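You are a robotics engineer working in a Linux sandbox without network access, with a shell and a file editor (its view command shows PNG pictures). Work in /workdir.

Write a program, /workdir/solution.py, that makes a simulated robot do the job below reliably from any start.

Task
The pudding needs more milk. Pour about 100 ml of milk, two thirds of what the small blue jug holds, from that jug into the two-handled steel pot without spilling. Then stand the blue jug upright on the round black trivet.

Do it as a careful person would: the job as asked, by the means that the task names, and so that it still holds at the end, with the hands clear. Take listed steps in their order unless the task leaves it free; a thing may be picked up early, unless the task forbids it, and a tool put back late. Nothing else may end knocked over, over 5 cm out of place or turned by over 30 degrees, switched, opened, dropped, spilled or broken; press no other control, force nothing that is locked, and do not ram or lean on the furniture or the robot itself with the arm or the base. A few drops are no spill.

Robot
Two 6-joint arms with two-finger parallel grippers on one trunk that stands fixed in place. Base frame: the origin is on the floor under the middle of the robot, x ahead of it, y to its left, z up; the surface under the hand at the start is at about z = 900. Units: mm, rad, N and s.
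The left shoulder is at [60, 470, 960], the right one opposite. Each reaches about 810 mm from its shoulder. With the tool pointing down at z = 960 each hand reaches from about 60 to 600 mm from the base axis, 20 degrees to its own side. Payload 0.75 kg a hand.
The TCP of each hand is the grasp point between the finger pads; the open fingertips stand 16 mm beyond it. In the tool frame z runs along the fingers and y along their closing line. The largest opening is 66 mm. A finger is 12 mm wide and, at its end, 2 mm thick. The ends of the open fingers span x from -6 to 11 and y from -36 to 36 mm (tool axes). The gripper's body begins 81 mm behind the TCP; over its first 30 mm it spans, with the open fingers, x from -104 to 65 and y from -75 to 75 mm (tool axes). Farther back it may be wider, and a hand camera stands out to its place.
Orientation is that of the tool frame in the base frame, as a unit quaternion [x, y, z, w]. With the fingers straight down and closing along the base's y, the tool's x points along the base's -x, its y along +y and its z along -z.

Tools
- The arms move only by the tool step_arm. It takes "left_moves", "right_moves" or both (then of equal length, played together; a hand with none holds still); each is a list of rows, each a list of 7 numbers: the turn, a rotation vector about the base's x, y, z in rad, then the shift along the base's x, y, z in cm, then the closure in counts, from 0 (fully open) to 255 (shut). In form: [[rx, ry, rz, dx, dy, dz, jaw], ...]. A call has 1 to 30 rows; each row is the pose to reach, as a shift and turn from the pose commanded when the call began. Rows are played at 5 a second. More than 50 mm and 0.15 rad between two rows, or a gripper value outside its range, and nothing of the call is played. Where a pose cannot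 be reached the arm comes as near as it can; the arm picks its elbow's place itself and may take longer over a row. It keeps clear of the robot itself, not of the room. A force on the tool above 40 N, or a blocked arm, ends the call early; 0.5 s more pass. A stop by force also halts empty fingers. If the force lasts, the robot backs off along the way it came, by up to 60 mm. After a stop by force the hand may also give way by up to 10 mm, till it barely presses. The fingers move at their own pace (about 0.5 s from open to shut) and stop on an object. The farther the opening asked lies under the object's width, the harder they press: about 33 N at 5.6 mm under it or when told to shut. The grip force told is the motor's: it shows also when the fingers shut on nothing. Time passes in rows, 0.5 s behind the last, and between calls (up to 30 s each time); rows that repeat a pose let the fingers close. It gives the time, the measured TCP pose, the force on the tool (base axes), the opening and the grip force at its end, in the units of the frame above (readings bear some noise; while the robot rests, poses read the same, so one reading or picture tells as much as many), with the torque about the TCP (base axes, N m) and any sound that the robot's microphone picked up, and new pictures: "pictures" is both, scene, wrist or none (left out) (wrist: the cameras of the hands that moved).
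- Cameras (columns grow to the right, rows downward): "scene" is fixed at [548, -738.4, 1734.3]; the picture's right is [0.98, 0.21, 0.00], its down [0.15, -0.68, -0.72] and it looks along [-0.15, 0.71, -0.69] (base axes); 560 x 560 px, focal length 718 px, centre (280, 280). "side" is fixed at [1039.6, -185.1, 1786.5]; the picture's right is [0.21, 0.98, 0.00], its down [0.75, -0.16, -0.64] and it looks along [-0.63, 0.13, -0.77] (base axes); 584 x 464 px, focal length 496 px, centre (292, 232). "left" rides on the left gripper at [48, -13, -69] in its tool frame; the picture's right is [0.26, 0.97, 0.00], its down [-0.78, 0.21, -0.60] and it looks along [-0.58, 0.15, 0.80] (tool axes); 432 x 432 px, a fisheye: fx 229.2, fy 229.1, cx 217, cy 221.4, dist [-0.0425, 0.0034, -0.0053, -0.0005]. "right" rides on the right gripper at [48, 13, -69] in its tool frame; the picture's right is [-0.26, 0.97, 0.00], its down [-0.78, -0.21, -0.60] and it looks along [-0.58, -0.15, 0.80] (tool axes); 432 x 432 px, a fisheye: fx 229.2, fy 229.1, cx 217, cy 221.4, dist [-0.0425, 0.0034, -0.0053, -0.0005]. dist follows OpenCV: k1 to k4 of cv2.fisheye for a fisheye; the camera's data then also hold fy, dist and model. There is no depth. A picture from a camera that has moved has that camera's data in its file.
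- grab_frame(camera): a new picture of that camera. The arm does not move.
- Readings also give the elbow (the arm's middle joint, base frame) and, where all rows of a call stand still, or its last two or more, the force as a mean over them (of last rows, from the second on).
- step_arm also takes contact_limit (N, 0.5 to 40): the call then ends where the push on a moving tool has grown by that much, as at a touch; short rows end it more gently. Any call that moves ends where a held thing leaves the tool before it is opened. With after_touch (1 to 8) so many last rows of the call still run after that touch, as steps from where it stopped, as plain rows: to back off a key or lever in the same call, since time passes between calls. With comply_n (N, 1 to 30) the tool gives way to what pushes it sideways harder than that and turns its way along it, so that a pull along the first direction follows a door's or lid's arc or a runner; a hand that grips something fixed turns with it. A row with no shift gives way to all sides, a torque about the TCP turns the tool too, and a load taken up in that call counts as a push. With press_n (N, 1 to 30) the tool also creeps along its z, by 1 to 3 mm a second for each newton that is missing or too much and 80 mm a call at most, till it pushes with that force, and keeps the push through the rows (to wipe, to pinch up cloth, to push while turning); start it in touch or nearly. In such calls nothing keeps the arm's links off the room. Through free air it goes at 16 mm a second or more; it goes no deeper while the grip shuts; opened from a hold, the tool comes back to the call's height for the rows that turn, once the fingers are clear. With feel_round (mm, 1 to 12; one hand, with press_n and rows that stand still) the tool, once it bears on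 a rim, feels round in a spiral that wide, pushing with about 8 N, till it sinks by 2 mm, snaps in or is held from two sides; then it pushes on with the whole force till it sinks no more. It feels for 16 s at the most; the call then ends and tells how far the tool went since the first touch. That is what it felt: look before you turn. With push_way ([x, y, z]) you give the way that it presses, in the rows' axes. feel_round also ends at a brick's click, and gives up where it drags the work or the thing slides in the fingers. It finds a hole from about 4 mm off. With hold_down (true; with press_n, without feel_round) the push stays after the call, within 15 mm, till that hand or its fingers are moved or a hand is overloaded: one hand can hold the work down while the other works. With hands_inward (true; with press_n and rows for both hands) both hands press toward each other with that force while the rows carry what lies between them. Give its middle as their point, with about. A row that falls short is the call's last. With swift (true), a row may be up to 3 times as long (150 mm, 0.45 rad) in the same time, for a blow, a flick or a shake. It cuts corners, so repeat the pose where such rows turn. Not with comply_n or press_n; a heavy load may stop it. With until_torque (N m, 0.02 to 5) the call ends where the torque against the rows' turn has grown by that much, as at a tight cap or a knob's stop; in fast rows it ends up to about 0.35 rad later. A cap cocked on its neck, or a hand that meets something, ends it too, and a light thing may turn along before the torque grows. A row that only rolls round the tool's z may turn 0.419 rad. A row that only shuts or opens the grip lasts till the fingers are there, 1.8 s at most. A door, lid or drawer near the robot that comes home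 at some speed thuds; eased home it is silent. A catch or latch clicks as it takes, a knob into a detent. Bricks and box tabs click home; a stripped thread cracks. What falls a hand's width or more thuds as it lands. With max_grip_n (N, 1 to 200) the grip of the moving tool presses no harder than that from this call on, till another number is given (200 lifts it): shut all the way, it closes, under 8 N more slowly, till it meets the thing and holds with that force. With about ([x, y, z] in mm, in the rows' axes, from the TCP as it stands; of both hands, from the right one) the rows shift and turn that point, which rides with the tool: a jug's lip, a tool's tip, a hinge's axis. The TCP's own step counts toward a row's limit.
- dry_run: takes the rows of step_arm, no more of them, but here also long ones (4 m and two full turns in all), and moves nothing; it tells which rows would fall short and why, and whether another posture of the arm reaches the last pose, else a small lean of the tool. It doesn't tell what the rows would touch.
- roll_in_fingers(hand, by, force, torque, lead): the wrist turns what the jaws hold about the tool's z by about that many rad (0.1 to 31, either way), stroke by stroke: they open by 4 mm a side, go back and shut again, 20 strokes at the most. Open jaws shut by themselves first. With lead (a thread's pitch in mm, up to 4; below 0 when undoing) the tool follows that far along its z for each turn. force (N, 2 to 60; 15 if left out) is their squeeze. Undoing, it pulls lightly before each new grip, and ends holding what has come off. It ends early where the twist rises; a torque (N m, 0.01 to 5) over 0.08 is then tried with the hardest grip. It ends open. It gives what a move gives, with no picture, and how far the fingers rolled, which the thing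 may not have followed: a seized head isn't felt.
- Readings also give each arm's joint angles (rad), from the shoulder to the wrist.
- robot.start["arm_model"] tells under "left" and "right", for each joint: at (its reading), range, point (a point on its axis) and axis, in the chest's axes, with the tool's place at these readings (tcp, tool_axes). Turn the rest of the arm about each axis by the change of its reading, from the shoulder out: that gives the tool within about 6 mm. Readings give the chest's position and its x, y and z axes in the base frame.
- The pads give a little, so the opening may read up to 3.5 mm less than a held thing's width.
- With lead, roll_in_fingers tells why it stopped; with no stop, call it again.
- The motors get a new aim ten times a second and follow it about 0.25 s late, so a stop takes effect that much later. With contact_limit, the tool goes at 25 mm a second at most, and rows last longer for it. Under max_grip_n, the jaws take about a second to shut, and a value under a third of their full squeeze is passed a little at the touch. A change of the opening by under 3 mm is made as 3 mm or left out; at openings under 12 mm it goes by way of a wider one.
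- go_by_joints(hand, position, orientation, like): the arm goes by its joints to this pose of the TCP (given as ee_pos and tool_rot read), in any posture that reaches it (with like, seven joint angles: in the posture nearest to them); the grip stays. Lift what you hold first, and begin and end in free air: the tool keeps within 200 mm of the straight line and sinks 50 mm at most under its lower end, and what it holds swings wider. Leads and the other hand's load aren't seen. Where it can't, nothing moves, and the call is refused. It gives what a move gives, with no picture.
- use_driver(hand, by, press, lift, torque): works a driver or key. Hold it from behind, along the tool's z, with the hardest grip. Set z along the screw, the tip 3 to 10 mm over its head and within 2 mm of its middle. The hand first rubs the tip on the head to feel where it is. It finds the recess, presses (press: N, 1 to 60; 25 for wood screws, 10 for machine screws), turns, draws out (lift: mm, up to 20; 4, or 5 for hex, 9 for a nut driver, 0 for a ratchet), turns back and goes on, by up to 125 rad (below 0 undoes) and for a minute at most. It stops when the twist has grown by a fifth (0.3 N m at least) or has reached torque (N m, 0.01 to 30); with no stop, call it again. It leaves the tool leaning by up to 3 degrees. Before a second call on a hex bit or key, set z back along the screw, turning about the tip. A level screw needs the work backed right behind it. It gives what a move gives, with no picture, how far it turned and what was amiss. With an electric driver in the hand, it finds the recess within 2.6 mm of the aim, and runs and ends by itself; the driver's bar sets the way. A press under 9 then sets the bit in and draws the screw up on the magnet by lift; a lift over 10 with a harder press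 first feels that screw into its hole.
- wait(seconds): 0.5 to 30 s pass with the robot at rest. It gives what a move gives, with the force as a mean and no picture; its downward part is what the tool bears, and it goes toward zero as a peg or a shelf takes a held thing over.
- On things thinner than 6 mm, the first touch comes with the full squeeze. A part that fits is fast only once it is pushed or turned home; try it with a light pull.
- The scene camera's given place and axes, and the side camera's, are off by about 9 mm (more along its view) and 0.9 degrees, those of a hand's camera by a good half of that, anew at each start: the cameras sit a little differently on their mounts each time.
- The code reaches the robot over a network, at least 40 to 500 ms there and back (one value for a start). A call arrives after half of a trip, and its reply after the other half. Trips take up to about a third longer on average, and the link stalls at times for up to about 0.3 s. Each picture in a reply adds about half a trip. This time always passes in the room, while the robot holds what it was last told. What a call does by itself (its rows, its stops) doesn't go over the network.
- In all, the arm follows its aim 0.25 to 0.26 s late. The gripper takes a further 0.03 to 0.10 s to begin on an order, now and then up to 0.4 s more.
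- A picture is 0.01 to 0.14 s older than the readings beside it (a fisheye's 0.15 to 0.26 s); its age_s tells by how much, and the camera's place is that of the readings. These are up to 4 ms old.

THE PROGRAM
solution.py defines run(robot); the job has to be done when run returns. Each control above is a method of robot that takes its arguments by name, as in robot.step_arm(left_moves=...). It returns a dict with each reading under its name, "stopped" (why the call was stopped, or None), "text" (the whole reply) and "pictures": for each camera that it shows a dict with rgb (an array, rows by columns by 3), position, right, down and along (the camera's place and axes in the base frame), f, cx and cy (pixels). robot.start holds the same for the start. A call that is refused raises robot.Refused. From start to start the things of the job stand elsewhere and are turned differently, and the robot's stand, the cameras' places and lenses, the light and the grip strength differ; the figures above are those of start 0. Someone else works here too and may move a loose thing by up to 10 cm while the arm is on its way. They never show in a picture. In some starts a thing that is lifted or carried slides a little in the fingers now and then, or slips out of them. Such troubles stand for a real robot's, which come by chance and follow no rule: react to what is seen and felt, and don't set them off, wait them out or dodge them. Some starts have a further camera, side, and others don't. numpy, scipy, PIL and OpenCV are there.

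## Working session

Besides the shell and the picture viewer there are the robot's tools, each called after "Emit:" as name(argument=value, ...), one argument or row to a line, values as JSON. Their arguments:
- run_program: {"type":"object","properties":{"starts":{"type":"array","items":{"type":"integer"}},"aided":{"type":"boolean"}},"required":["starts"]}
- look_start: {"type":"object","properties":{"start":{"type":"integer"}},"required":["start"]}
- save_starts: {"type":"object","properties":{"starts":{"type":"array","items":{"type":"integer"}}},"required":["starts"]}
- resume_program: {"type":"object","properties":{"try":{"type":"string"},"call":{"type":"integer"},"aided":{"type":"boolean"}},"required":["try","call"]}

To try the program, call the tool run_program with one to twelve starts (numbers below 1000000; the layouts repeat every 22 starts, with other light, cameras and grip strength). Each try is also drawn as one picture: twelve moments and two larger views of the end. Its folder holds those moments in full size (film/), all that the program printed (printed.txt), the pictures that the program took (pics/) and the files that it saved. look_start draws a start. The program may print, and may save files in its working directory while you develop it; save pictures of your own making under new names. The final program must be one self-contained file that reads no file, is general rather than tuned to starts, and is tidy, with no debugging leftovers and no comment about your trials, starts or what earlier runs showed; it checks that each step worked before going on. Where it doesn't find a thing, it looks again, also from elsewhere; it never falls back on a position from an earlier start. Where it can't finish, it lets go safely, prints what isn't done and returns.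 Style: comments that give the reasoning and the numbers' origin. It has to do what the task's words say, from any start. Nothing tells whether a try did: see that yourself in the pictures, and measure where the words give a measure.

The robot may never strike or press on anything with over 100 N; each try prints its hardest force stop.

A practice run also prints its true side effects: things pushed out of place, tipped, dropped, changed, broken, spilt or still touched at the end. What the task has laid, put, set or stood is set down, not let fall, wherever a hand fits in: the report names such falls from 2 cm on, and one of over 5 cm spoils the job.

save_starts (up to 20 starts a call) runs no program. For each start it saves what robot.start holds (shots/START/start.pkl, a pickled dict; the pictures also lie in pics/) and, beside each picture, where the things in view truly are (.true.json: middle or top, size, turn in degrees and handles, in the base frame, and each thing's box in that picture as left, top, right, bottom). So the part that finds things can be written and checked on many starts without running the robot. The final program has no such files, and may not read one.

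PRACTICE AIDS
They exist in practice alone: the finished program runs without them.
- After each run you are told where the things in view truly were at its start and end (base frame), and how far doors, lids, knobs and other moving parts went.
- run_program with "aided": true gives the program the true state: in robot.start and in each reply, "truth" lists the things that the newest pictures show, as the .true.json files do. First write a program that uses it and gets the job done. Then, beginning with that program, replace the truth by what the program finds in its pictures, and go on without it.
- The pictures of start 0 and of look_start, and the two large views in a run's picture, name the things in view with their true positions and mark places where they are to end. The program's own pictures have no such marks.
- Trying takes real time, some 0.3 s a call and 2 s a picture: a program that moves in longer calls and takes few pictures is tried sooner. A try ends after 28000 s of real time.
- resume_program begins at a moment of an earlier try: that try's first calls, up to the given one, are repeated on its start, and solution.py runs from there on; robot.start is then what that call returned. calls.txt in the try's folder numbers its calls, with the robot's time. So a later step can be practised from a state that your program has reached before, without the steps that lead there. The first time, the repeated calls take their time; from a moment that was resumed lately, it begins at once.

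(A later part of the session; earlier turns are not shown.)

View /workdir/dev/out.png

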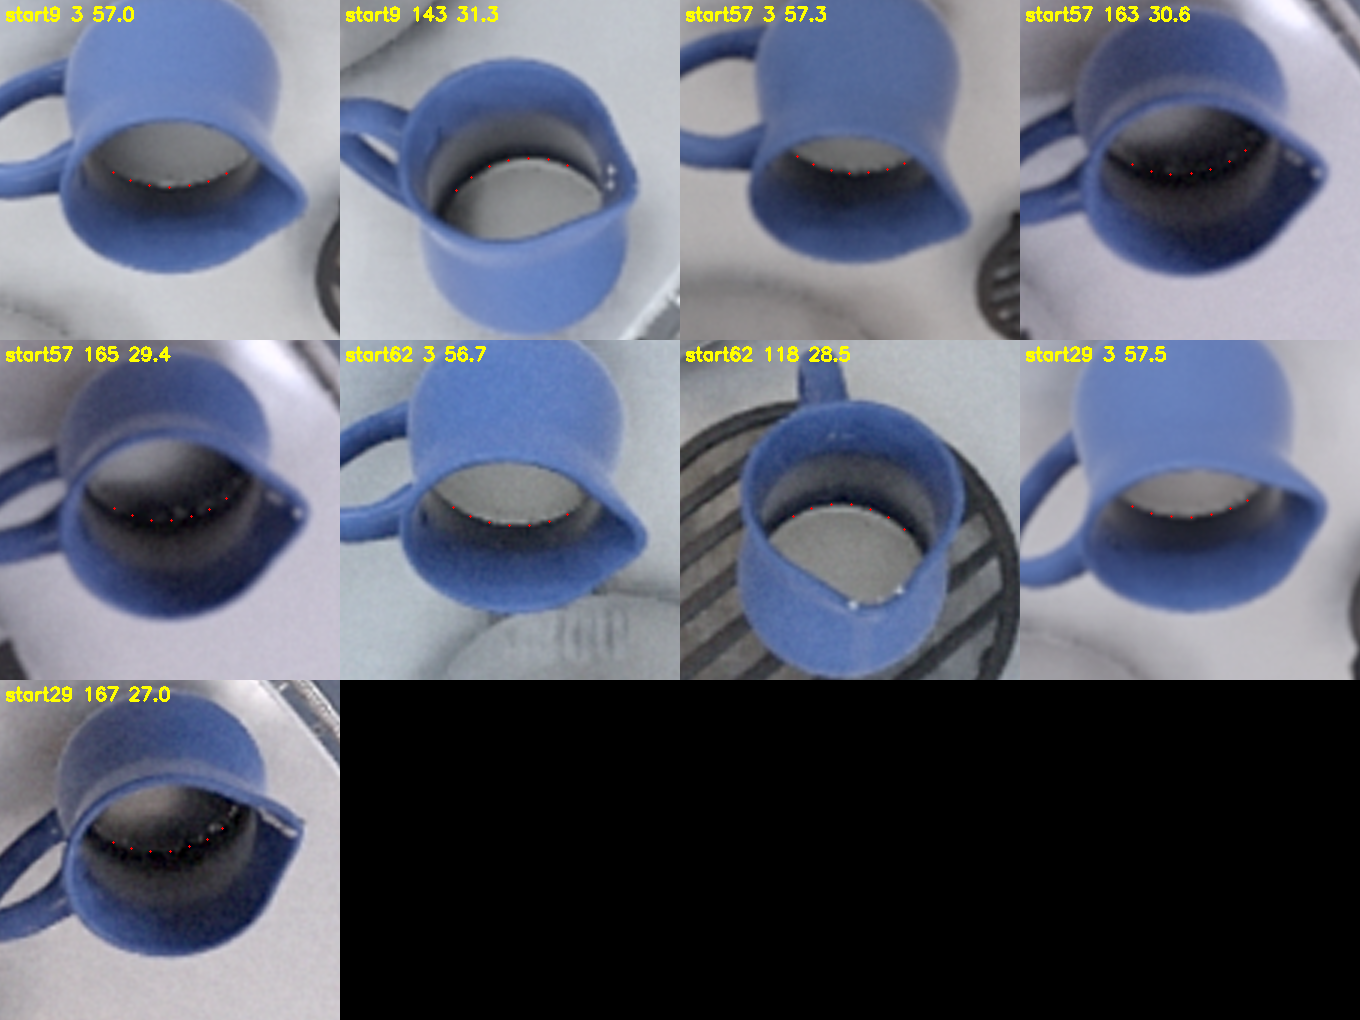

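```bash
cd /workdir/dev; ls; wc -l p*.py; cat mk.sh; cat p1_base.py
```

```text
__pycache__
calls.py
dbg.py
dbg2.py
ed.py
fing.pkl
fitfing.py
fitsag.py
fitshape.py
fric.py
geo.py
kin.py
lib.py
m_scene0.png
m_scene12.png
mk.sh
mont.py
mv.py
out.png
p1_base.py
p2_things.py
p3_plan.py
p4_job.py
p4_old.py
reach.py
rim_old.py
shape.pkl
shots.py
show.py
sol.py
summ.py
t1.py
t10.py
t11.py
t12.py
t13.py
t14.py
t15.py
t16.py
t17.py
t18.py
t19.py
t2.py
t20.py
t21.py
t3.py
t4.py
t5.py
t6.py
t7.py
t8.py
t9.py
vol.py
wrap.py
  474 p1_base.py
  264 p2_things.py
  187 p3_plan.py
  482 p4_job.py
  425 p4_old.py
 1832 total
#!/bin/bash
# mk.sh dev|final
cd /workdir/dev; cat p1_base.py p2_things.py p3_plan.py p4_job.py > sol.py
if [ "$1" = final ]; then cp sol.py ../solution.py; else cat wrap.py $2 > ../solution.py; fi
python -c "import sol" 
"""Pours 100 ml of milk from the blue jug into the steel pot and stands the jug on the trivet.

The jaws (66 mm) hardly span the jug, and it swivels when held by neck or handle, so a hand pinches its
wall, one finger inside and well above the milk. The amount follows from the jug's tilt. The arms misread
that by several degrees, so the idle hand's camera measures it against the kitchen's straight edges.
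Where no one grip reaches both the jug and its goal, the jug is stood on the counter in between and
gripped anew.

Lengths are in mm, angles in rad, poses are 4 x 4 matrices. The jug's frame has its origin in the middle
of the foot, z up and x toward the spout.
"""
import copy
import itertools
from collections import namedtuple

import cv2
import numpy as np
from scipy.interpolate import CubicSpline
from scipy.ndimage import map_coordinates
from scipy.spatial.transform import Rotation

inv, norm, rad = np.linalg.inv, np.linalg.norm, np.radians
UP = np.array([0., 0., 1.])
FLAT = np.array([1., 1., 0.])
COUNTER = 900.
AREA = (180, 800), (-350, 480)  # x and y of the part of the counter that the arms can work on


class Hitch(Exception):
    """A step did not work as planned; looking again and planning anew may mend it."""


class Stuck(Exception):
    """The job cannot be finished."""


# ------------------------------------------------------------------------------------------------ poses
def spin(a, i, j):
    a = np.asarray(a, float)
    R = np.zeros(a.shape + (3, 3)) + np.eye(3)
    R[..., i, i] = R[..., j, j] = np.cos(a)
    R[..., j, i], R[..., i, j] = np.sin(a), -np.sin(a)
    return R


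def rx(a):
    return spin(a, 1, 2)


def ry(a):
    return spin(a, 2, 0)


def rz(a):
    return spin(a, 0, 1)


def turn(v):
    return cv2.Rodrigues(np.asarray(v, float))[0]


def frame(R=np.eye(3), p=(0, 0, 0)):
    M = np.zeros(np.broadcast_shapes(R.shape[:-2], np.shape(p)[:-1]) + (4, 4))
    M[..., :3, :3], M[..., :3, 3], M[..., 3, 3] = R, p, 1
    return M


def shifted(M, d):
    return frame(M[..., :3, :3], M[..., :3, 3] + d)


def backed(M, d):
    """The tool's pose drawn back along the fingers."""
    return M @ frame(p=[0, 0, -d])


def apply(M, X):
    """Points given in the frame M, in the frame that M is given in; of many frames, all the points of each."""
    return np.asarray(X, float) @ np.swapaxes(M[..., :3, :3], -1, -2) + (M[:3, 3] if M.ndim == 2 else M[..., None, :3, 3])


def pivoted(M, R, point):
    return frame(R, point - R @ point) @ M


def rotvec(A, B):
    return Rotation.from_matrix(B[:3, :3] @ A[:3, :3].T).as_rotvec()


def gap(A, B):
    return norm(A[:3, 3] - B[:3, 3])


def blend(A, B, t):
    return frame(turn(t * rotvec(A, B)) @ A[:3, :3], (1 - t) * A[:3, 3] + t * B[:3, 3])


def tilt(J):
    return np.arccos(np.clip(J[2, 2], -1, 1))


def heading(v):
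    return np.arctan2(v[..., 1], v[..., 0])


def level(a):
    return np.stack([np.cos(a), np.sin(a), 0 * a], -1)


def wrap(a):
    return (a + np.pi) % (2 * np.pi) - np.pi


def unit(v):
    return v / norm(v, axis=-1, keepdims=True)


def box(x, y, z):
    return np.array(list(itertools.product(x, y, z)), float)


# ------------------------------------------------------------------------------------------------- arms
# Links and joint ranges as robot.start["arm_model"] gives them. The upper arm has a 60 mm crank.
UPPER, CRANK, FORE, HAND = np.hypot(300, 60), np.arctan2(60, 300), 300., 200.
SHOULDER = {'left': np.array([60., 470., 960.]), 'right': np.array([60., -470., 960.])}
SENSE = {'left': -1, 'right': 1}
LOW = np.array([-2.96, -1.81, 0.04, -2.96, -1.83, -2.96])
HIGH = np.array([2.96, 1.22, 3.10, 2.96, 2.19, 2.96])
STICK = np.array([3, 15, 6, 4.5, 5.5, 4]) * 1e-3  # measured: how far friction leaves each joint behind its aim
# The wrist can get 606 mm from the shoulder, but from here on the elbow's friction reads as 30 N and more,
# close to the 40 N that stop the arm.
REACH = 565.
OPEN, AJAR, SHUT = 0, 150, 255  # jaw counts; ajar is 27 mm, 12 mm to either side of the jug's wall
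# Corners of the hand in the tool frame, as the pictures show it: finger rail, camera, motor block and wrist.
HAND_HULL = np.r_[box((-30, 35), (-75, 0, 75), (-100, -70)), box((40, 65), (-25, 25), (-88, -62)),
                  box((-104, -40), (-25, 25), (-140, -95)), box((-35, 35), (-35, 35), (-230, -130))]
OPEN_HULL = np.r_[HAND_HULL, box((-6, 11), (-36, 36), (16,))]
ALOFT = 1050.  # an empty hand travels 3 cm above the tallest thing near it, the jug on the trivet


def nearest(place):
    return min(SHOULDER, key=lambda side: norm(SHOULDER[side] - place))


def forward(q, side):
    s = SENSE[side]
    Z = rz(s * q[0])
    F = Z @ ry(q[1] + q[2])
    R = F @ rz(s * q[3]) @ ry(q[4]) @ rz(s * q[5])
    return frame(R, SHOULDER[side] + UPPER * (Z @ ry(q[1] + CRANK))[:, 2] + FORE * F[:, 2] + HAND * R[:, 2])


def wrist(M, side):
    return M[..., :3, 3] - HAND * M[..., :3, 2] - SHOULDER[side]


def inverse(M, side):
    """Joint angles for one or many tool poses, with the elbow up and the wrist bent as at the start."""
    s, w = SENSE[side], wrist(M, side)
    d, line = np.minimum(norm(w, axis=-1), UPPER + FORE - 1), np.arccos(unit(w)[..., 2])
    upper = line - np.arccos(np.clip((UPPER ** 2 + d * d - FORE ** 2) / (2 * UPPER * d), -1, 1))
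    fore = line + np.arccos(np.clip((FORE ** 2 + d * d - UPPER ** 2) / (2 * FORE * d), -1, 1))
    Q = ry(-fore) @ rz(-heading(w)) @ M[..., :3, :3]
    return np.stack([s * heading(w), upper - CRANK, fore - upper + CRANK, s * heading(Q[..., 2]),
                     np.arccos(np.clip(Q[..., 2, 2], -1, 1)), s * np.arctan2(Q[..., 2, 1], -Q[..., 2, 0])], -1)


def ease(M, side):
    """The room that the arm has to spare at these tool poses, in mm; 0.1 rad count as 15 mm, a lack threefold.

    A wrist that is straight within 0.33 rad spins its two roll joints wildly, and a wrist folded with the
    camera block toward the forearm would bring the two together.
    """
    q = inverse(M, side)
    fold = 2.1 + 0.4 * np.minimum(np.cos(q[..., 5]), 0) - q[..., 4]
    joints = np.minimum(np.minimum(q - LOW, HIGH - q).min(-1) - 0.12, np.minimum(q[..., 4] - 0.33, fold))
    room = np.minimum(REACH - norm(wrist(M, side), axis=-1), 150 * joints)
    return np.where(room < 0, 3, 1) * room


class Arm:
    """Moves one arm so that its readings, not just its orders, arrive where they should."""

    def __init__(self, robot, side):
        self.robot, self.side, self.reply, self.jaw = robot, side, robot.start, OPEN
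        self.order = self.pose  # the pose that the robot was last told; rows count from it
        self.aim = self.joints
        self.way = np.zeros(6)  # the sense in which each joint moved last

    @property
    def joints(self):
        return np.delete(self.reply[self.side + '_joint angles'], 2)  # the third of the seven readings is fixed

    @property
    def pose(self):
        return forward(self.joints, self.side)

    @property
    def opening(self):
        return self.reply[self.side + '_gripper_width']

    def toward(self, place):
        """The heading from a place to this arm's shoulder."""
        return heading(SHOULDER[self.side] - place)

    def send(self, orders):
        rows = [[*rotvec(self.order, M), *(M[:3, 3] - self.order[:3, 3]) / 10, self.jaw] for M in orders]
        try:
            self.reply = self.robot.step_arm(**{self.side + '_moves': np.array(rows).tolist()}, pictures='none')
        except self.robot.Refused as refusal:
            raise Hitch(f'a move was refused: {refusal}') from refusal
        if self.reply['stopped'] or 'out of reach' in self.reply['text']:
            self.order, self.way = self.pose, np.zeros(6)
            raise Hitch(self.reply['stopped'] or f'the {self.side} arm fell short of its way')
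        self.order = orders[-1]

    def sag(self):
        """By how much the joints hang behind their orders, friction aside."""
        if abs(inverse(self.order, self.side) - self.joints).max() > 0.15:
            self.order = self.pose
        return inverse(self.order, self.side) - self.joints - STICK * self.way

    def lead(self, path, sag):
        """The orders that take the joints through path: ahead of it by the sag and by the friction."""
        q, orders = self.aim, []
        for goal in path:
            moving = abs(goal - q) > 1e-3
            self.way, q = np.where(moving, np.sign(goal - q), self.way), np.where(moving, goal, q)
            orders.append(forward(goal + sag + STICK * self.way, self.side))
        self.aim = path[-1]
        return orders

    def follow(self, path, rows=14):
        """Runs through joint angles, one set a row. The sag changes on the way, so it is read anew in between."""
        for part in np.array_split(path, -(-len(path) // rows)):
            self.aim = self.joints
            orders = self.lead(part, self.sag())
            self.send(orders + orders[-1:])

    def trace(self, poses, step=12., twist=0.06):
        """Goes straight from pose to pose, by at most step and twist a row."""
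        poses = [self.pose, *poses]
        along = np.cumsum([0] + [max(gap(A, B) / step, norm(rotvec(A, B)) / twist, 1e-3)
                                 for A, B in zip(poses, poses[1:])])
        at = np.interp(np.linspace(0, along[-1], int(along[-1]) + 2)[1:], along, np.arange(len(poses)))
        index = np.minimum(at.astype(int), len(poses) - 2)
        path = inverse(np.array([blend(poses[i], poses[i + 1], t - i) for i, t in zip(index, at)]), self.side)
        if abs(np.diff([self.joints, *path], axis=0)).max() > 1.:
            raise Hitch(f'the {self.side} wrist would have to flip')
        self.follow(path)

    def swing(self, M):
        """Takes the empty hand to a pose joint by joint, which needs no care for the wrist, arching if it would dip."""
        q0, q1, t = self.joints, inverse(M, self.side), np.linspace(0, 1, 21)[:, None]
        for arch in np.arange(0, 0.7, 0.05):
            path = q0 + t * (q1 - q0) - arch * np.sin(np.pi * t) * np.eye(6)[1]
            poses = np.array([forward(q, self.side) for q in path])
            lowest = apply(poses, OPEN_HULL)[..., 2].min(1)
            if lowest.min() > min(lowest[0], lowest[-1], ALOFT) - 3:
                break
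        rows = 20 * max(max(gap(A, B) / 24, norm(rotvec(A, B)) / 0.085) for A, B in zip(poses, poses[1:]))
        self.follow(CubicSpline(t[:, 0], path)(np.linspace(0, 1, int(rows) + 2)[1:]), rows=25)

    def settle(self, within):
        for _ in range(3):
            if gap(self.pose, forward(self.aim, self.side)) > within:
                self.follow(self.aim[None])

    def grip(self, jaw):
        self.jaw = jaw
        self.send([self.order] * 6)  # the fingers need 0.5 s and may begin 0.5 s late

    def touch_down(self, most):
        """Lowers the hand in 4 mm steps till it stops following, then takes the push off again.

        Friction drowns a light touch in the force reading. But the arm gives about 1 mm for each newton,
        so three steps of which it makes less than one mean that the load stands, under some 10 N.
        """
        start, sag, self.aim = self.pose, self.sag(), self.joints
        heights = [start[2, 3]]
        for depth in np.arange(4, most, 4):
            self.send(self.lead([inverse(shifted(start, -depth * UP), self.side)], sag) * 2)
            heights.append(self.pose[2, 3])
            if len(heights) > 4 and heights[-4] - heights[-1] < 4:
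                self.send([forward(self.joints + sag, self.side)] * 2)
                return
        raise Hitch('found nothing to stand the jug on')


# ---------------------------------------------------------------------------------------------- cameras
class View:
    """A picture with its camera. free is 1 where the picture shows the room rather than the robot."""

    def __init__(self, picture, pose=None):
        self.rgb = np.asarray(picture['rgb'])
        u, _, vt = np.linalg.svd(np.array([picture['right'], picture['down'], picture['along']], float).T)
        self.pose = frame(u @ vt, picture['position']) if pose is None else pose
        self.f = np.array([picture['f'], picture.get('fy', picture['f'])], float)
        self.c = np.array([picture['cx'], picture['cy']], float)
        self.k = np.r_[picture['dist'][::-1], 1.] if picture.get('model') == 'fisheye' else None
        self.soft = cv2.GaussianBlur(self.rgb.astype(np.float32), (0, 0), 0.7)
        self.grey = np.log(self.soft.mean(2) + 10)  # as a logarithm, contrasts do not depend on the light
        self.blue = self.soft[..., 2] - self.soft[..., 0]
        self.free = np.ones(self.blue.shape, np.uint8)

    def at(self, pose):
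        other = copy.copy(self)
        other.pose = pose
        return other

    def within(self, M):
        """The same view, given in the frame M."""
        return self.at(inv(M) @ self.pose)

    def without(self, mask):
        other = copy.copy(self)
        other.free = self.free & (mask == 0)
        return other

    @property
    def eye(self):
        return self.pose[:3, 3]

    def scale(self, X):
        """Pixels per mm at a place."""
        return self.f[0] / norm(X - self.eye)

    def project(self, X):
        Q = (np.asarray(X, float) - self.eye) @ self.pose[:3, :3]
        if self.k is None:
            return Q[..., :2] / np.maximum(Q[..., 2:], 1.) * self.f + self.c
        r = np.hypot(Q[..., :1], Q[..., 1:2]) + 1e-9
        t = np.arctan2(r, Q[..., 2:])
        return t * np.polyval(self.k, np.minimum(t, 1.3) ** 2) * Q[..., :2] / r * self.f + self.c

    def ray(self, uv):
        m = (np.asarray(uv, float) - self.c) / self.f
        t = r = norm(m, axis=-1, keepdims=True) + 1e-9
        for _ in range(8):
            t = np.arctan(r) if self.k is None else r / np.polyval(self.k, np.minimum(t, 1.3) ** 2)
        return np.concatenate([np.sin(t) * m / r, np.cos(t)], -1) @ self.pose[:3, :3].T

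    def on_plane(self, uv, z):
        d = self.ray(uv)
        return self.eye + d * (z - self.eye[2]) / np.minimum(d[..., 2:], -1e-6)

    def shows(self, uv):
        return map_coordinates(self.free, [uv[..., 1], uv[..., 0]], order=0) > 0


def sample(image, uv):
    return map_coordinates(image, [uv[..., 1], uv[..., 0]], order=1, mode='nearest')


def summit(values):
    """Where each row has its greatest value, to a fraction of an index, and that value."""
    i, k = np.arange(len(values)), np.argmax(values[:, 1:-1], 1) + 1
    a, b, c = values[i, k - 1], values[i, k], values[i, k + 1]
    return k + np.clip(0.5 * (a - c) / np.minimum(a - 2 * b + c, -1e-6), -1, 1), b


def steepest(image, uv, normal, reach):
    """Where along each normal the image falls fastest: the offset in pixels, and the fall over 2 pixels."""
    s = np.arange(-reach - 1.5, reach + 1.51, 0.5)
    profile = sample(image, uv[:, None] + s[None, :, None] * normal[:, None])
    k, fall = summit(profile[:, :-4] - profile[:, 4:])
    return s[2] + 0.5 * k, fall


def improve(x, offsets, misses, weights, spread):
    """One Gauss-Newton step that moves offsets(x) by misses; spread says how far x may stray from 0."""
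    here = offsets(x)
    D = np.stack([(offsets(x + 1e-4 * e) - here) / 1e-4 for e in np.eye(len(x))], 1)
    prior = 1 / np.array(spread, float) ** 2
    return x + np.linalg.solve(D.T @ (weights[:, None] * D) + np.diag(prior), D.T @ (weights * misses) - prior * x)


def straight_edges(view):
    """For each straight edge in the picture, the normal of its plane through the camera, and its length in pixels."""
    root = cv2.resize(np.sqrt(view.rgb.astype(np.float32).mean(2)), None, fx=2, fy=2, interpolation=cv2.INTER_CUBIC)
    ends = cv2.createLineSegmentDetector(cv2.LSD_REFINE_STD, 0.6, 0.8, 1.).detect(np.uint8(root.clip(0) * 255 / root.max()))[0]
    ends = np.zeros((0, 2, 2)) if ends is None else ends.reshape(-1, 2, 2) / 2 - 0.25
    inner, length = view.without(cv2.dilate(1 - view.free, np.ones((7, 7)))), norm(ends[:, 0] - ends[:, 1], axis=1)
    keep = (length > 8) & inner.shows(ends).all(1) & inner.shows(ends.mean(1))
    rays = view.ray(ends[keep])
    return np.c_[unit(np.cross(rays[:, 0], rays[:, 1])), length[keep]]


def plumb(lines):
    """The turn that sets a view right: counter, tiles, hob and cartons are upright and square with the robot.

    The plane of an edge that runs along an axis holds that axis. Other edges lose weight as the tolerance
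    shrinks from the arms' 5 degrees to what the edge's length allows.
    """
    R, length = np.eye(3), lines[:, 3:]
    for wide in (0.08, 0.06, 0.04, 0.03, 0.02, 0.01, 0.005, 0, 0, 0):
        miss, spread = lines[:, :3] @ R.T, np.sqrt(wide ** 2 + 0.006 ** 2 + length ** -3)
        weight = (length if wide > 0.015 else 1) / (spread + miss ** 2 / 4 / spread) ** 2
        weight = (weight * (abs(miss) < abs(miss).min(1, keepdims=True) + 0.01)).reshape(-1, 1)
        D = np.cross(miss[:, None], np.eye(3)).reshape(-1, 3)
        R = turn(-np.linalg.solve(D.T @ (weight * D) + 100 * np.eye(3), D.T @ (weight * miss.reshape(-1, 1)))) @ R
    return R


def nominal_mount(side):
    """A hand's camera in the tool frame, as the task gives it."""
    s = -SENSE[side]
    u, _, vt = np.linalg.svd(np.array([[0.2562 * s, 0.9666, 0], [-0.7755, 0.2058 * s, -0.597],
                                       [-0.5772, 0.1527 * s, 0.8022]]).T)
    return frame(u @ vt, [47.8, -12.6 * s, -69.8])


# A finger in the tool frame, y counted outward from its pad, as measured in the hands' pictures:
# three straight edges of its outline, and its girth as z, least x, greatest x and thickness.
FINGER_EDGES = np.array([[[7.76, 3.68, 12.43], [16.17, 21.76, -29.45]],
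                         [[-26.0, 6.47, -47.95], [-5.09, 0.7, 9.54]],
                         [[-3.27, 0.1, 14.06], [3.44, 0, 16.37]]])
FINGER_GIRTH = np.array([[-62, -30, 24, 36], [-44, -26, 24, 36], [-30, -21, 19, 24], [17, -7, 9, 5]], float)


def finger_outline(view):
    """Points on the outline of the open fingers and their outward normals in the picture."""
    X, N = [], []
    for s in (1, -1):
        for (a, b), n in zip(FINGER_EDGES, (14, 22, 5)):
            P = (np.linspace(a, b, n) + [0, 33, 0]) * [1, s, 1]
            t = unit(np.gradient(view.project(P), axis=0))
            X.append(P)
            N.append(s * np.stack([t[:, 1], -t[:, 0]], 1))
    return np.concatenate(X), np.concatenate(N)


def find_mount(pictures, side):
    """The camera's true place on the hand, from the dark, open fingers, and the share of their outline found.

    Only the background differs between the pictures, so the brightest of them at each pixel shows the
    fingers best.
    """
    bright = np.max([cv2.GaussianBlur(np.asarray(p['rgb'], np.float32).mean(2), (0, 0), 0.6) for p in pictures], 0)
    root = cv2.GaussianBlur(np.sqrt(bright + 4), (0, 0), 0.6)
    home = nominal_mount(side)
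    view = View(pictures[0], home)

    def mounted(x):
        return view.at(frame(turn(x[:3]) @ home[:3, :3], home[:3, 3] + x[3:]))

    X, N = finger_outline(view)
    shifts = box(*[np.arange(-18, 18.1, 1.5)] * 3)  # over three times the mount's stated error
    uv = view.project(X - shifts[:, None])
    outside, inside = sample(root, uv + 4 * N), sample(root, uv - 4 * N)
    score = (np.clip(outside - inside, -1, 3) - np.clip(inside - 9, 0, 2)).mean(1) - 0.001 * (shifts ** 2).sum(1)
    x = np.r_[0, 0, 0, shifts[score.argmax()]]
    for reach in (6, 5, 4, 3, 2, 2, 2):
        X, N = finger_outline(mounted(x))
        miss, rise = steepest(-bright, mounted(x).project(X), N, reach)
        x = improve(x, lambda x: (mounted(x).project(X) * N).sum(1), miss,
                    4 * (rise > 15) / (1 + (4 * miss / reach) ** 2) ** 2, [0.006] * 3 + [5] * 3)
    return mounted(x).pose, ((abs(miss) < 0.7) & (rise > 15)).reshape(2, -1).mean(1).min()


def finger_mask(view, opening):
    """The pixels that the fingers cover, for a view given in their tool frame."""
    mask = np.zeros(view.blue.shape, np.uint8)
    z = np.linspace(-62, 17, 20)
    x0, x1, y = (np.interp(z, FINGER_GIRTH[:, 0], FINGER_GIRTH[:, k]) for k in (1, 2, 3))
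    t = np.linspace(0, 1, 4)[:, None]
    P = np.concatenate([np.stack(np.broadcast_arrays(x, t * (y + 1) - 1 + opening / 2, z), -1) for x in (x0, x1)])
    for s in (1, -1):
        uv = view.project(P * [1, s, 1]).astype(np.int32)
        for k in range(len(z) - 1):
            cv2.fillConvexPoly(mask, cv2.convexHull(uv[:, k:k + 2].reshape(-1, 2)), 1)
    return mask
```

```bash
cd /workdir/dev; cat p2_things.py
```

```text
# ---------------------------------------------------------------------------------------------- the jug
# Its shape, fitted to pictures from all sides: the body's radius over the height, and the handle's middle line.
PROFILE = CubicSpline([1, 6, 14, 22, 30, 38, 48, 58, 68, 78, 86, 93, 98.5],
                      [27.62, 29.31, 31.96, 34.44, 36.56, 37.12, 35.67, 33.46, 31.19, 29.39, 29.42, 30.39, 31.07],
                      bc_type='natural')
HANDLE = np.array([[-28.04, 77.85], [-38.62, 85.73], [-51.77, 86.69], [-65.12, 79.78], [-71.79, 65.57],
                   [-66.65, 49.17], [-50.89, 32.11], [-35.48, 29.3]])
WALL, GLAZE = 3., 78.  # the wall's thickness; inside, the blue glaze reaches down to this height
LIP, MOUTH, MIDDLE = np.array([37., 0., 100.]), 100 * UP, 60 * UP


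def rings(r, z, phi=np.linspace(-np.pi, np.pi, 73)):
    """Level rings round the jug's axis, drawn out toward the spout in the top 25 mm."""
    r, z = np.asarray(r, float)[:, None], np.asarray(z, float)[:, None]
    r = r + 8.51 * np.clip((z - 75) / 25, 0, 1) ** 0.81 * np.exp(-(wrap(phi) / 0.34) ** 2)
    return np.stack([r * np.cos(phi), r * np.sin(phi), z + 0 * phi], -1)


class JugShape:
    """The jug's blue surface. Views are given in the jug's frame."""

    def __init__(self):
        z, a, inner = np.linspace(1, 98.5, 27), np.linspace(0, np.pi, 5)[1:], np.linspace(95, GLAZE, 5)
        r = PROFILE(z)
        self.body = rings(np.r_[r[0] - 4, r[0] - 1, r, r[-1] + WALL / 2 * (np.cos(a) - 1), PROFILE(inner) - WALL],
                          np.r_[0, 0.1, z, 98.5 + WALL / 2 * np.sin(a), inner])
        line, t = CubicSpline(np.arange(8), HANDLE, bc_type='natural'), np.linspace(0, 7, 24)
        n, a = unit(line(t, 1))[:, ::-1] * [1, -1], np.linspace(0, 2 * np.pi, 13)
        xz = line(t)[:, None] + 4.11 * np.cos(a)[None, :, None] * n[:, None]  # the handle is 8 by 12 mm thick
        self.handle = np.stack([xz[..., 0], 6.22 * np.sin(a) + 0 * xz[..., 0], xz[..., 1]], -1)
        self.normals = [unit(np.cross(np.gradient(G, axis=1), np.gradient(G, axis=0)))
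                        for G in (self.body, self.handle)]
        self.normals[1] *= -np.sign(self.normals[1][13, 0, 0])
        self.hull = np.r_[self.body[[1, 12, 29], :72:6].reshape(-1, 3), self.handle[6:20:3, :12:3].reshape(-1, 3)]

    def mask(self, view, zoom=1, inside=False):
        """The pixels that are blue; with inside, also those of the white inside."""
        mask = np.zeros(np.array(view.blue.shape) * zoom, np.uint8)
        body, handle = (np.round(((view.project(G) + 0.5) * zoom - 0.5).clip(-3000, 3000) * 16).astype(np.int32)
                        for G in (self.body, self.handle))
        for uv in (body[:-7], handle):
            for k in range(len(uv) - 1):
                cv2.fillConvexPoly(mask, cv2.convexHull(uv[k:k + 2].reshape(-1, 2)), 1, 8, 4)
        if view.eye[2] > MOUTH[2] and not inside:
            white = np.ones_like(mask)
            for uv in body[-8:]:
                white &= cv2.fillPoly(np.zeros_like(mask), [uv], 1, 8, 4)
            mask &= 1 - white
        return mask

    def outline(self, view):
        """Points where the blue ends in the picture, and their outward normals there."""
        X, N = [], []
        for G, n in zip((self.body, self.handle), self.normals):
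            facing = ((G - view.eye) * n).sum(-1)
            for a, b in ((np.s_[:-1], np.s_[1:]), (np.s_[:, :-1], np.s_[:, 1:])):
                cut = facing[a] * facing[b] < 0
                t = (facing[a][cut] / (facing[a][cut] - facing[b][cut]))[:, None]
                X.append(G[a][cut] * (1 - t) + G[b][cut] * t)
                N.append(n[a][cut] * (1 - t) + n[b][cut] * t)
        X, N = np.concatenate(X), np.concatenate(N)
        uv = view.project(X)
        N = unit(view.project(X + 0.05 * N) - uv + 1e-12)
        mask, seen = self.mask(view, 2), view.shows(uv)
        for d, blue in ((-1.5, 1), (1.5, 0), (3, 0)):
            seen &= map_coordinates(mask, ((uv + d * N) * 2 + 0.5).T[::-1], order=0, cval=2) == blue
        return X[seen], N[seen]


JUG = JugShape()
KNOWN = 0.04  # twist for fits from close by, where neither spout nor handle may show in the outline


def fit_jug(view, J, lean=0.1, twist=0.5):
    """Lays the jug's outline on the blue edges, from a pose that is off by up to 8 mm, lean and twist.

    Gives the pose and the share of the outline that lies on an edge: over 0.8 for a good fit in plain
    view, under 0.4 for a wrong one.
    """
    def moved(x):
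        R = turn(x[:3])
        return J @ frame(R, MIDDLE - R @ MIDDLE + x[3:])

    x = np.zeros(6)
    for reach in np.round(np.geomspace(max(8 * view.scale(apply(J, MIDDLE)), 2), 1.6, 8).clip(2)):
        X, N = JUG.outline(view.within(moved(x)))
        if len(X) < 30:
            return J, 0.
        miss, fall = steepest(view.blue, view.within(moved(x)).project(X), N, reach)
        sharp = fall > max(4., 0.25 * np.percentile(fall, 70))
        x = improve(x, lambda x: (view.within(moved(x)).project(X) * N).sum(1), miss,
                    sharp / (1 + (3 * miss / reach) ** 2) ** 2 / (reach / 2) ** 2, [lean, lean, twist, 25, 25, 25])
    return moved(x), np.mean(sharp & (abs(miss) < 1))


def blueness(view):
    """About 0.4 on the jug and 0 on white or grey things, whatever the light's colour."""
    white = view.soft[view.grey >= np.percentile(view.grey, 70)].mean(0)
    r, g, b = np.moveaxis(view.soft * white.mean() / white, -1, 0)
    return ((b - np.maximum(r, g)) / (b + 15)).astype(np.float32) * view.free


def match(view, blue, J, span):
    """Slides the jug's silhouette by up to span mm to where it covers the blue best: the overlap and that pose."""
    mask = JUG.mask(view.within(J))
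    x, y, w, h = cv2.boundingRect(mask)
    if min(w, h) < 8:
        return 0., J
    n = int(span * view.scale(apply(J, MIDDLE))) + 1
    shape = np.pad(mask[y:y + h, x:x + w], 5).astype(np.float32)

    def total(image, weight):
        window = np.pad(image.astype(np.float32), n + 5)[y:y + h + 2 * n + 10, x:x + w + 2 * n + 10]
        return cv2.matchTemplate(window, weight, cv2.TM_CCORR)

    either = np.maximum(total(view.free, shape) + total(blue, 1 - shape), 0.35 * shape.sum())
    _, overlap, _, (dx, dy) = cv2.minMaxLoc(total(blue, shape) / either)
    R = turn(np.cross(*view.ray(np.array([[0, 0], [dx - n, dy - n]]) + [x + w / 2, y + h / 2])))
    return overlap, pivoted(J, R, view.eye)


def refind_jug(view, guesses, span, twist=0.5):
    """The best fit from among rough guesses, which may be off by span across the view."""
    blue = np.clip(6 * blueness(view) - 0.5, 0, 1)
    matches = sorted((match(view, blue, J, span) for J in guesses), key=lambda m: -m[0])
    return max((fit_jug(view, J, twist=twist) for _, J in matches[:3]), key=lambda fit: fit[1])


def find_jug(view, base):
    """The jug standing at the height base anywhere in the picture: its pose (or None) and the fit's share."""
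    blue = blueness(view)
    core = cv2.morphologyEx((blue > 0.22).astype(np.uint8), cv2.MORPH_OPEN, np.ones((3, 3)))
    count, labels, stats, middles = cv2.connectedComponentsWithStats(
        cv2.morphologyEx(core, cv2.MORPH_CLOSE, np.ones((9, 9))))
    found = [(0., None, 0.)]
    for k in range(1, count):
        spot = view.on_plane(middles[k], base + MIDDLE[2])
        size = stats[k, cv2.CC_STAT_AREA] / view.scale(spot) ** 2  # the whole jug shows about 6000 square mm
        if not 500 < size < 20000 or not all(a < c < b for c, (a, b) in zip(spot, AREA)):
            continue
        share, tries = np.clip(2.5 * blue / np.percentile(blue[labels == k], 70) - 0.6, 0, 1), []
        for yaw in rad(np.arange(0, 360, 15)):
            middle = spot
            for span in (45, 12):
                overlap, J = match(view, share, frame(rz(yaw), middle - MIDDLE), span)
                middle = view.on_plane(view.project(apply(J, MIDDLE)), spot[2])
            tries.append((overlap, frame(rz(yaw), middle - MIDDLE)))
        for overlap, J in sorted(tries, key=lambda t: -t[0])[:4]:
            if overlap > 0.4:
                J, quality = fit_jug(view, J, lean=0.05)
                found.append((quality * match(view, share, J, 0)[0], J, quality))
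    return max(found, key=lambda f: f[0])[1:]


def milk_level(view, J):
    """The height at which the jug's shaded far wall meets the milk, or None if no such edge shows.

    The wall is darkest just over the milk. Farther down, the edge of a shadow on the milk may be stronger.
    """
    local, z = view.within(J), np.arange(8, GLAZE - 4, 0.5)
    X = rings(PROFILE(z) - WALL, z, heading(-local.eye) + np.linspace(-0.7, 0.7, 29))
    uv = local.project(X)
    seen = local.shows(uv) & (norm(local.on_plane(uv, MOUTH[2])[..., :2], axis=-1) < 26.5)  # through the mouth
    grey, both = sample(view.grey, uv), seen[:-6] & seen[6:]
    darkest = z[np.argmin([np.median(row[some]) if some.sum() > 8 else np.inf for row, some in zip(grey, seen)])]
    rise = ((grey[:-6] - grey[6:]) * both).sum(1) / np.maximum(both.sum(1), 12)
    k, step = summit(rise[None] * (z[3:-3] > darkest - 9))
    return z[3] + 0.5 * k[0] if step[0] > 0.1 else None


# --------------------------------------------------------------------------------------- pot and trivet
RIM_Z, RIM_IN, RIM_OUT, PUDDING_Z = 1001., 105., 115.5, 938.  # the pot's flanged rim, and what is in it
EAR_Z, EAR_R, EAR_AT = 985., 46., 111.  # its handles are loops of this radius, this far from its middle
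TRIVET_Z, TRIVET_R = 918., 90.
GRID, BORDER = 2., 60  # views from above: mm a pixel, and the pixels by which they exceed AREA


def from_above(view, z):
    """The level plane at the height z as the view shows it: its points, their grey, and which are seen."""
    x, y = (np.arange(a - GRID * BORDER, b + GRID * BORDER, GRID) for a, b in AREA)
    X = np.stack(np.broadcast_arrays(x[:, None], y[None], z), -1)
    uv = view.project(X)
    seen = view.shows(uv) & (unit(X - view.eye) @ view.pose[:3, 2] > 0.45)
    return X, sample(view.grey, uv), cv2.erode(seen.astype(np.uint8), np.ones((3, 3)))


def edges(grey, seen, strong):
    """The gradient as a complex number, of a size that levels off at 1 for strong edges."""
    g = (cv2.Sobel(grey, cv2.CV_32F, 0, 1) + 1j * cv2.Sobel(grey, cv2.CV_32F, 1, 0)) / 8 * seen
    return g / np.sqrt(abs(g) ** 2 + strong ** 2)


def ring_mean(image, r0, r1, order=0):
    """The mean over a ring round each pixel. Of edges, order 1 takes the outward part; of their squares,
    order 2 takes how much more they run along the ring than across it."""
    n = int(r1 / GRID) + 1
    d = GRID * (np.arange(-n, n + 1)[:, None] + 1j * np.arange(-n, n + 1)[None])
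    ring = (abs(d) >= r0) & (abs(d) <= r1)
    kernel = ring * np.exp(1j * order * np.angle(d)) / ring.sum()
    return sum(cv2.filter2D(part(image).astype(np.float32), -1, part(kernel), borderType=cv2.BORDER_CONSTANT)
               for part in (np.real, np.imag))


def peak(X, score, least, near):
    """The best place in AREA, or within 13 cm of near: as far as a thing may be moved and misjudged."""
    X, score = X[BORDER:-BORDER, BORDER:-BORDER], score[BORDER:-BORDER, BORDER:-BORDER]
    score = score if near is None else score * (norm((X - near) * FLAT, axis=-1) < 130)
    return X[np.unravel_index(score.argmax(), score.shape)] if score.max() > least else None


SIZES = (0.91, 0.955, 1., 1.045, 1.09)  # a camera that is a few degrees off shows things that much off in size


def find_pot(view, near=None):
    """The middle of the pot's rim, or None.

    What the steel mirrors varies, but three circles over one another stay: the flange's band of fine lines,
    the light pudding's edge against the wall, and the shadow round the foot.
    """
    X, grey, seen = from_above(view, RIM_Z)
    fine = edges(grey - cv2.GaussianBlur(grey, (0, 0), 3), seen, 0.03) ** 2
    rim = np.max([ring_mean(fine, s * RIM_IN - 1, s * RIM_OUT + 2, 2) for s in SIZES], 0)
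    pudding = -ring_mean(edges(*from_above(view, PUDDING_Z)[1:], 0.015), 88, 102, 1)
    foot = ring_mean(edges(*from_above(view, COUNTER + 3)[1:], 0.015), 104, 122, 1)
    score = rim / np.maximum(ring_mean(seen, RIM_IN, RIM_OUT), 0.6) + (pudding + foot) / 2
    return peak(X, score, 0.6 if near is None else 0.4, near)


def find_trivet(view, near=None):
    """The middle of the trivet's top: a dark ring on the light counter. None if not in view."""
    X, grey, seen = from_above(view, TRIVET_Z - 3)
    g = edges(grey, seen, 0.06)
    score = np.max([ring_mean(g, s * TRIVET_R - 3, s * TRIVET_R + 4, 1) /
                    np.maximum(ring_mean(seen, s * TRIVET_R - 3, s * TRIVET_R + 4), 0.45) for s in SIZES], 0)
    middle = peak(X, score, 0.6, near)
    return None if middle is None else middle + 3 * UP


def find_ears(view, pot):
    """The heading of the line through the pot's handles: where two loops of glints stand out from its wall."""
    headings = rad(np.arange(0, 180, 3))
    arc = level(np.linspace(-1.2, 1.2, 15))[:, None] * np.arange(EAR_R - 14, EAR_R + 4, 1.5)[:, None] + [EAR_AT, 0, 0]
    uv = view.project(np.einsum('hij,arj->hari', rz(np.r_[headings, headings + np.pi]), arc) + pot * FLAT + EAR_Z * UP)
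    slope = abs(np.diff(sample(view.grey, uv), axis=2)).mean(2) * view.shows(uv).all(2)
    return headings[(slope / (slope + 0.03)).mean(1).reshape(2, -1).sum(0).argmax()]


def find_bare(view, J):
    """Places on the counter that are over 5 cm from its edge and from all things but the jug."""
    X, grey, seen = from_above(view, COUNTER)
    plain = (seen > 0) & (abs(edges(cv2.GaussianBlur(grey, (0, 0), 1), seen, 0.03)) < 0.75)
    plain &= grey > np.percentile(grey[plain], 75) - 0.7
    jug = cv2.dilate(JUG.mask(view.within(J), inside=True), np.ones((3, 3)), iterations=int(12 * view.scale(J[:3, 3])))
    hidden = sample(jug, view.project(X)) > 0
    _, labels = cv2.connectedComponents(cv2.erode(plain.astype(np.uint8), np.ones((5, 5))))
    beside = labels[(norm((X - J[:3, 3]) * FLAT, axis=-1) < 120) & (labels > 0)]
    if not len(beside):
        return np.zeros((0, 3))
    top = cv2.dilate((labels == np.bincount(beside).argmax()).astype(np.uint8), np.ones((5, 5)))
    outline = cv2.fillConvexPoly(np.zeros_like(top), cv2.convexHull(cv2.findNonZero(top)), 1)
    room = GRID * cv2.distanceTransform(top | (outline & hidden), cv2.DIST_L2, 5)
    return X[::3, ::3][room[::3, ::3] > 50]
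```

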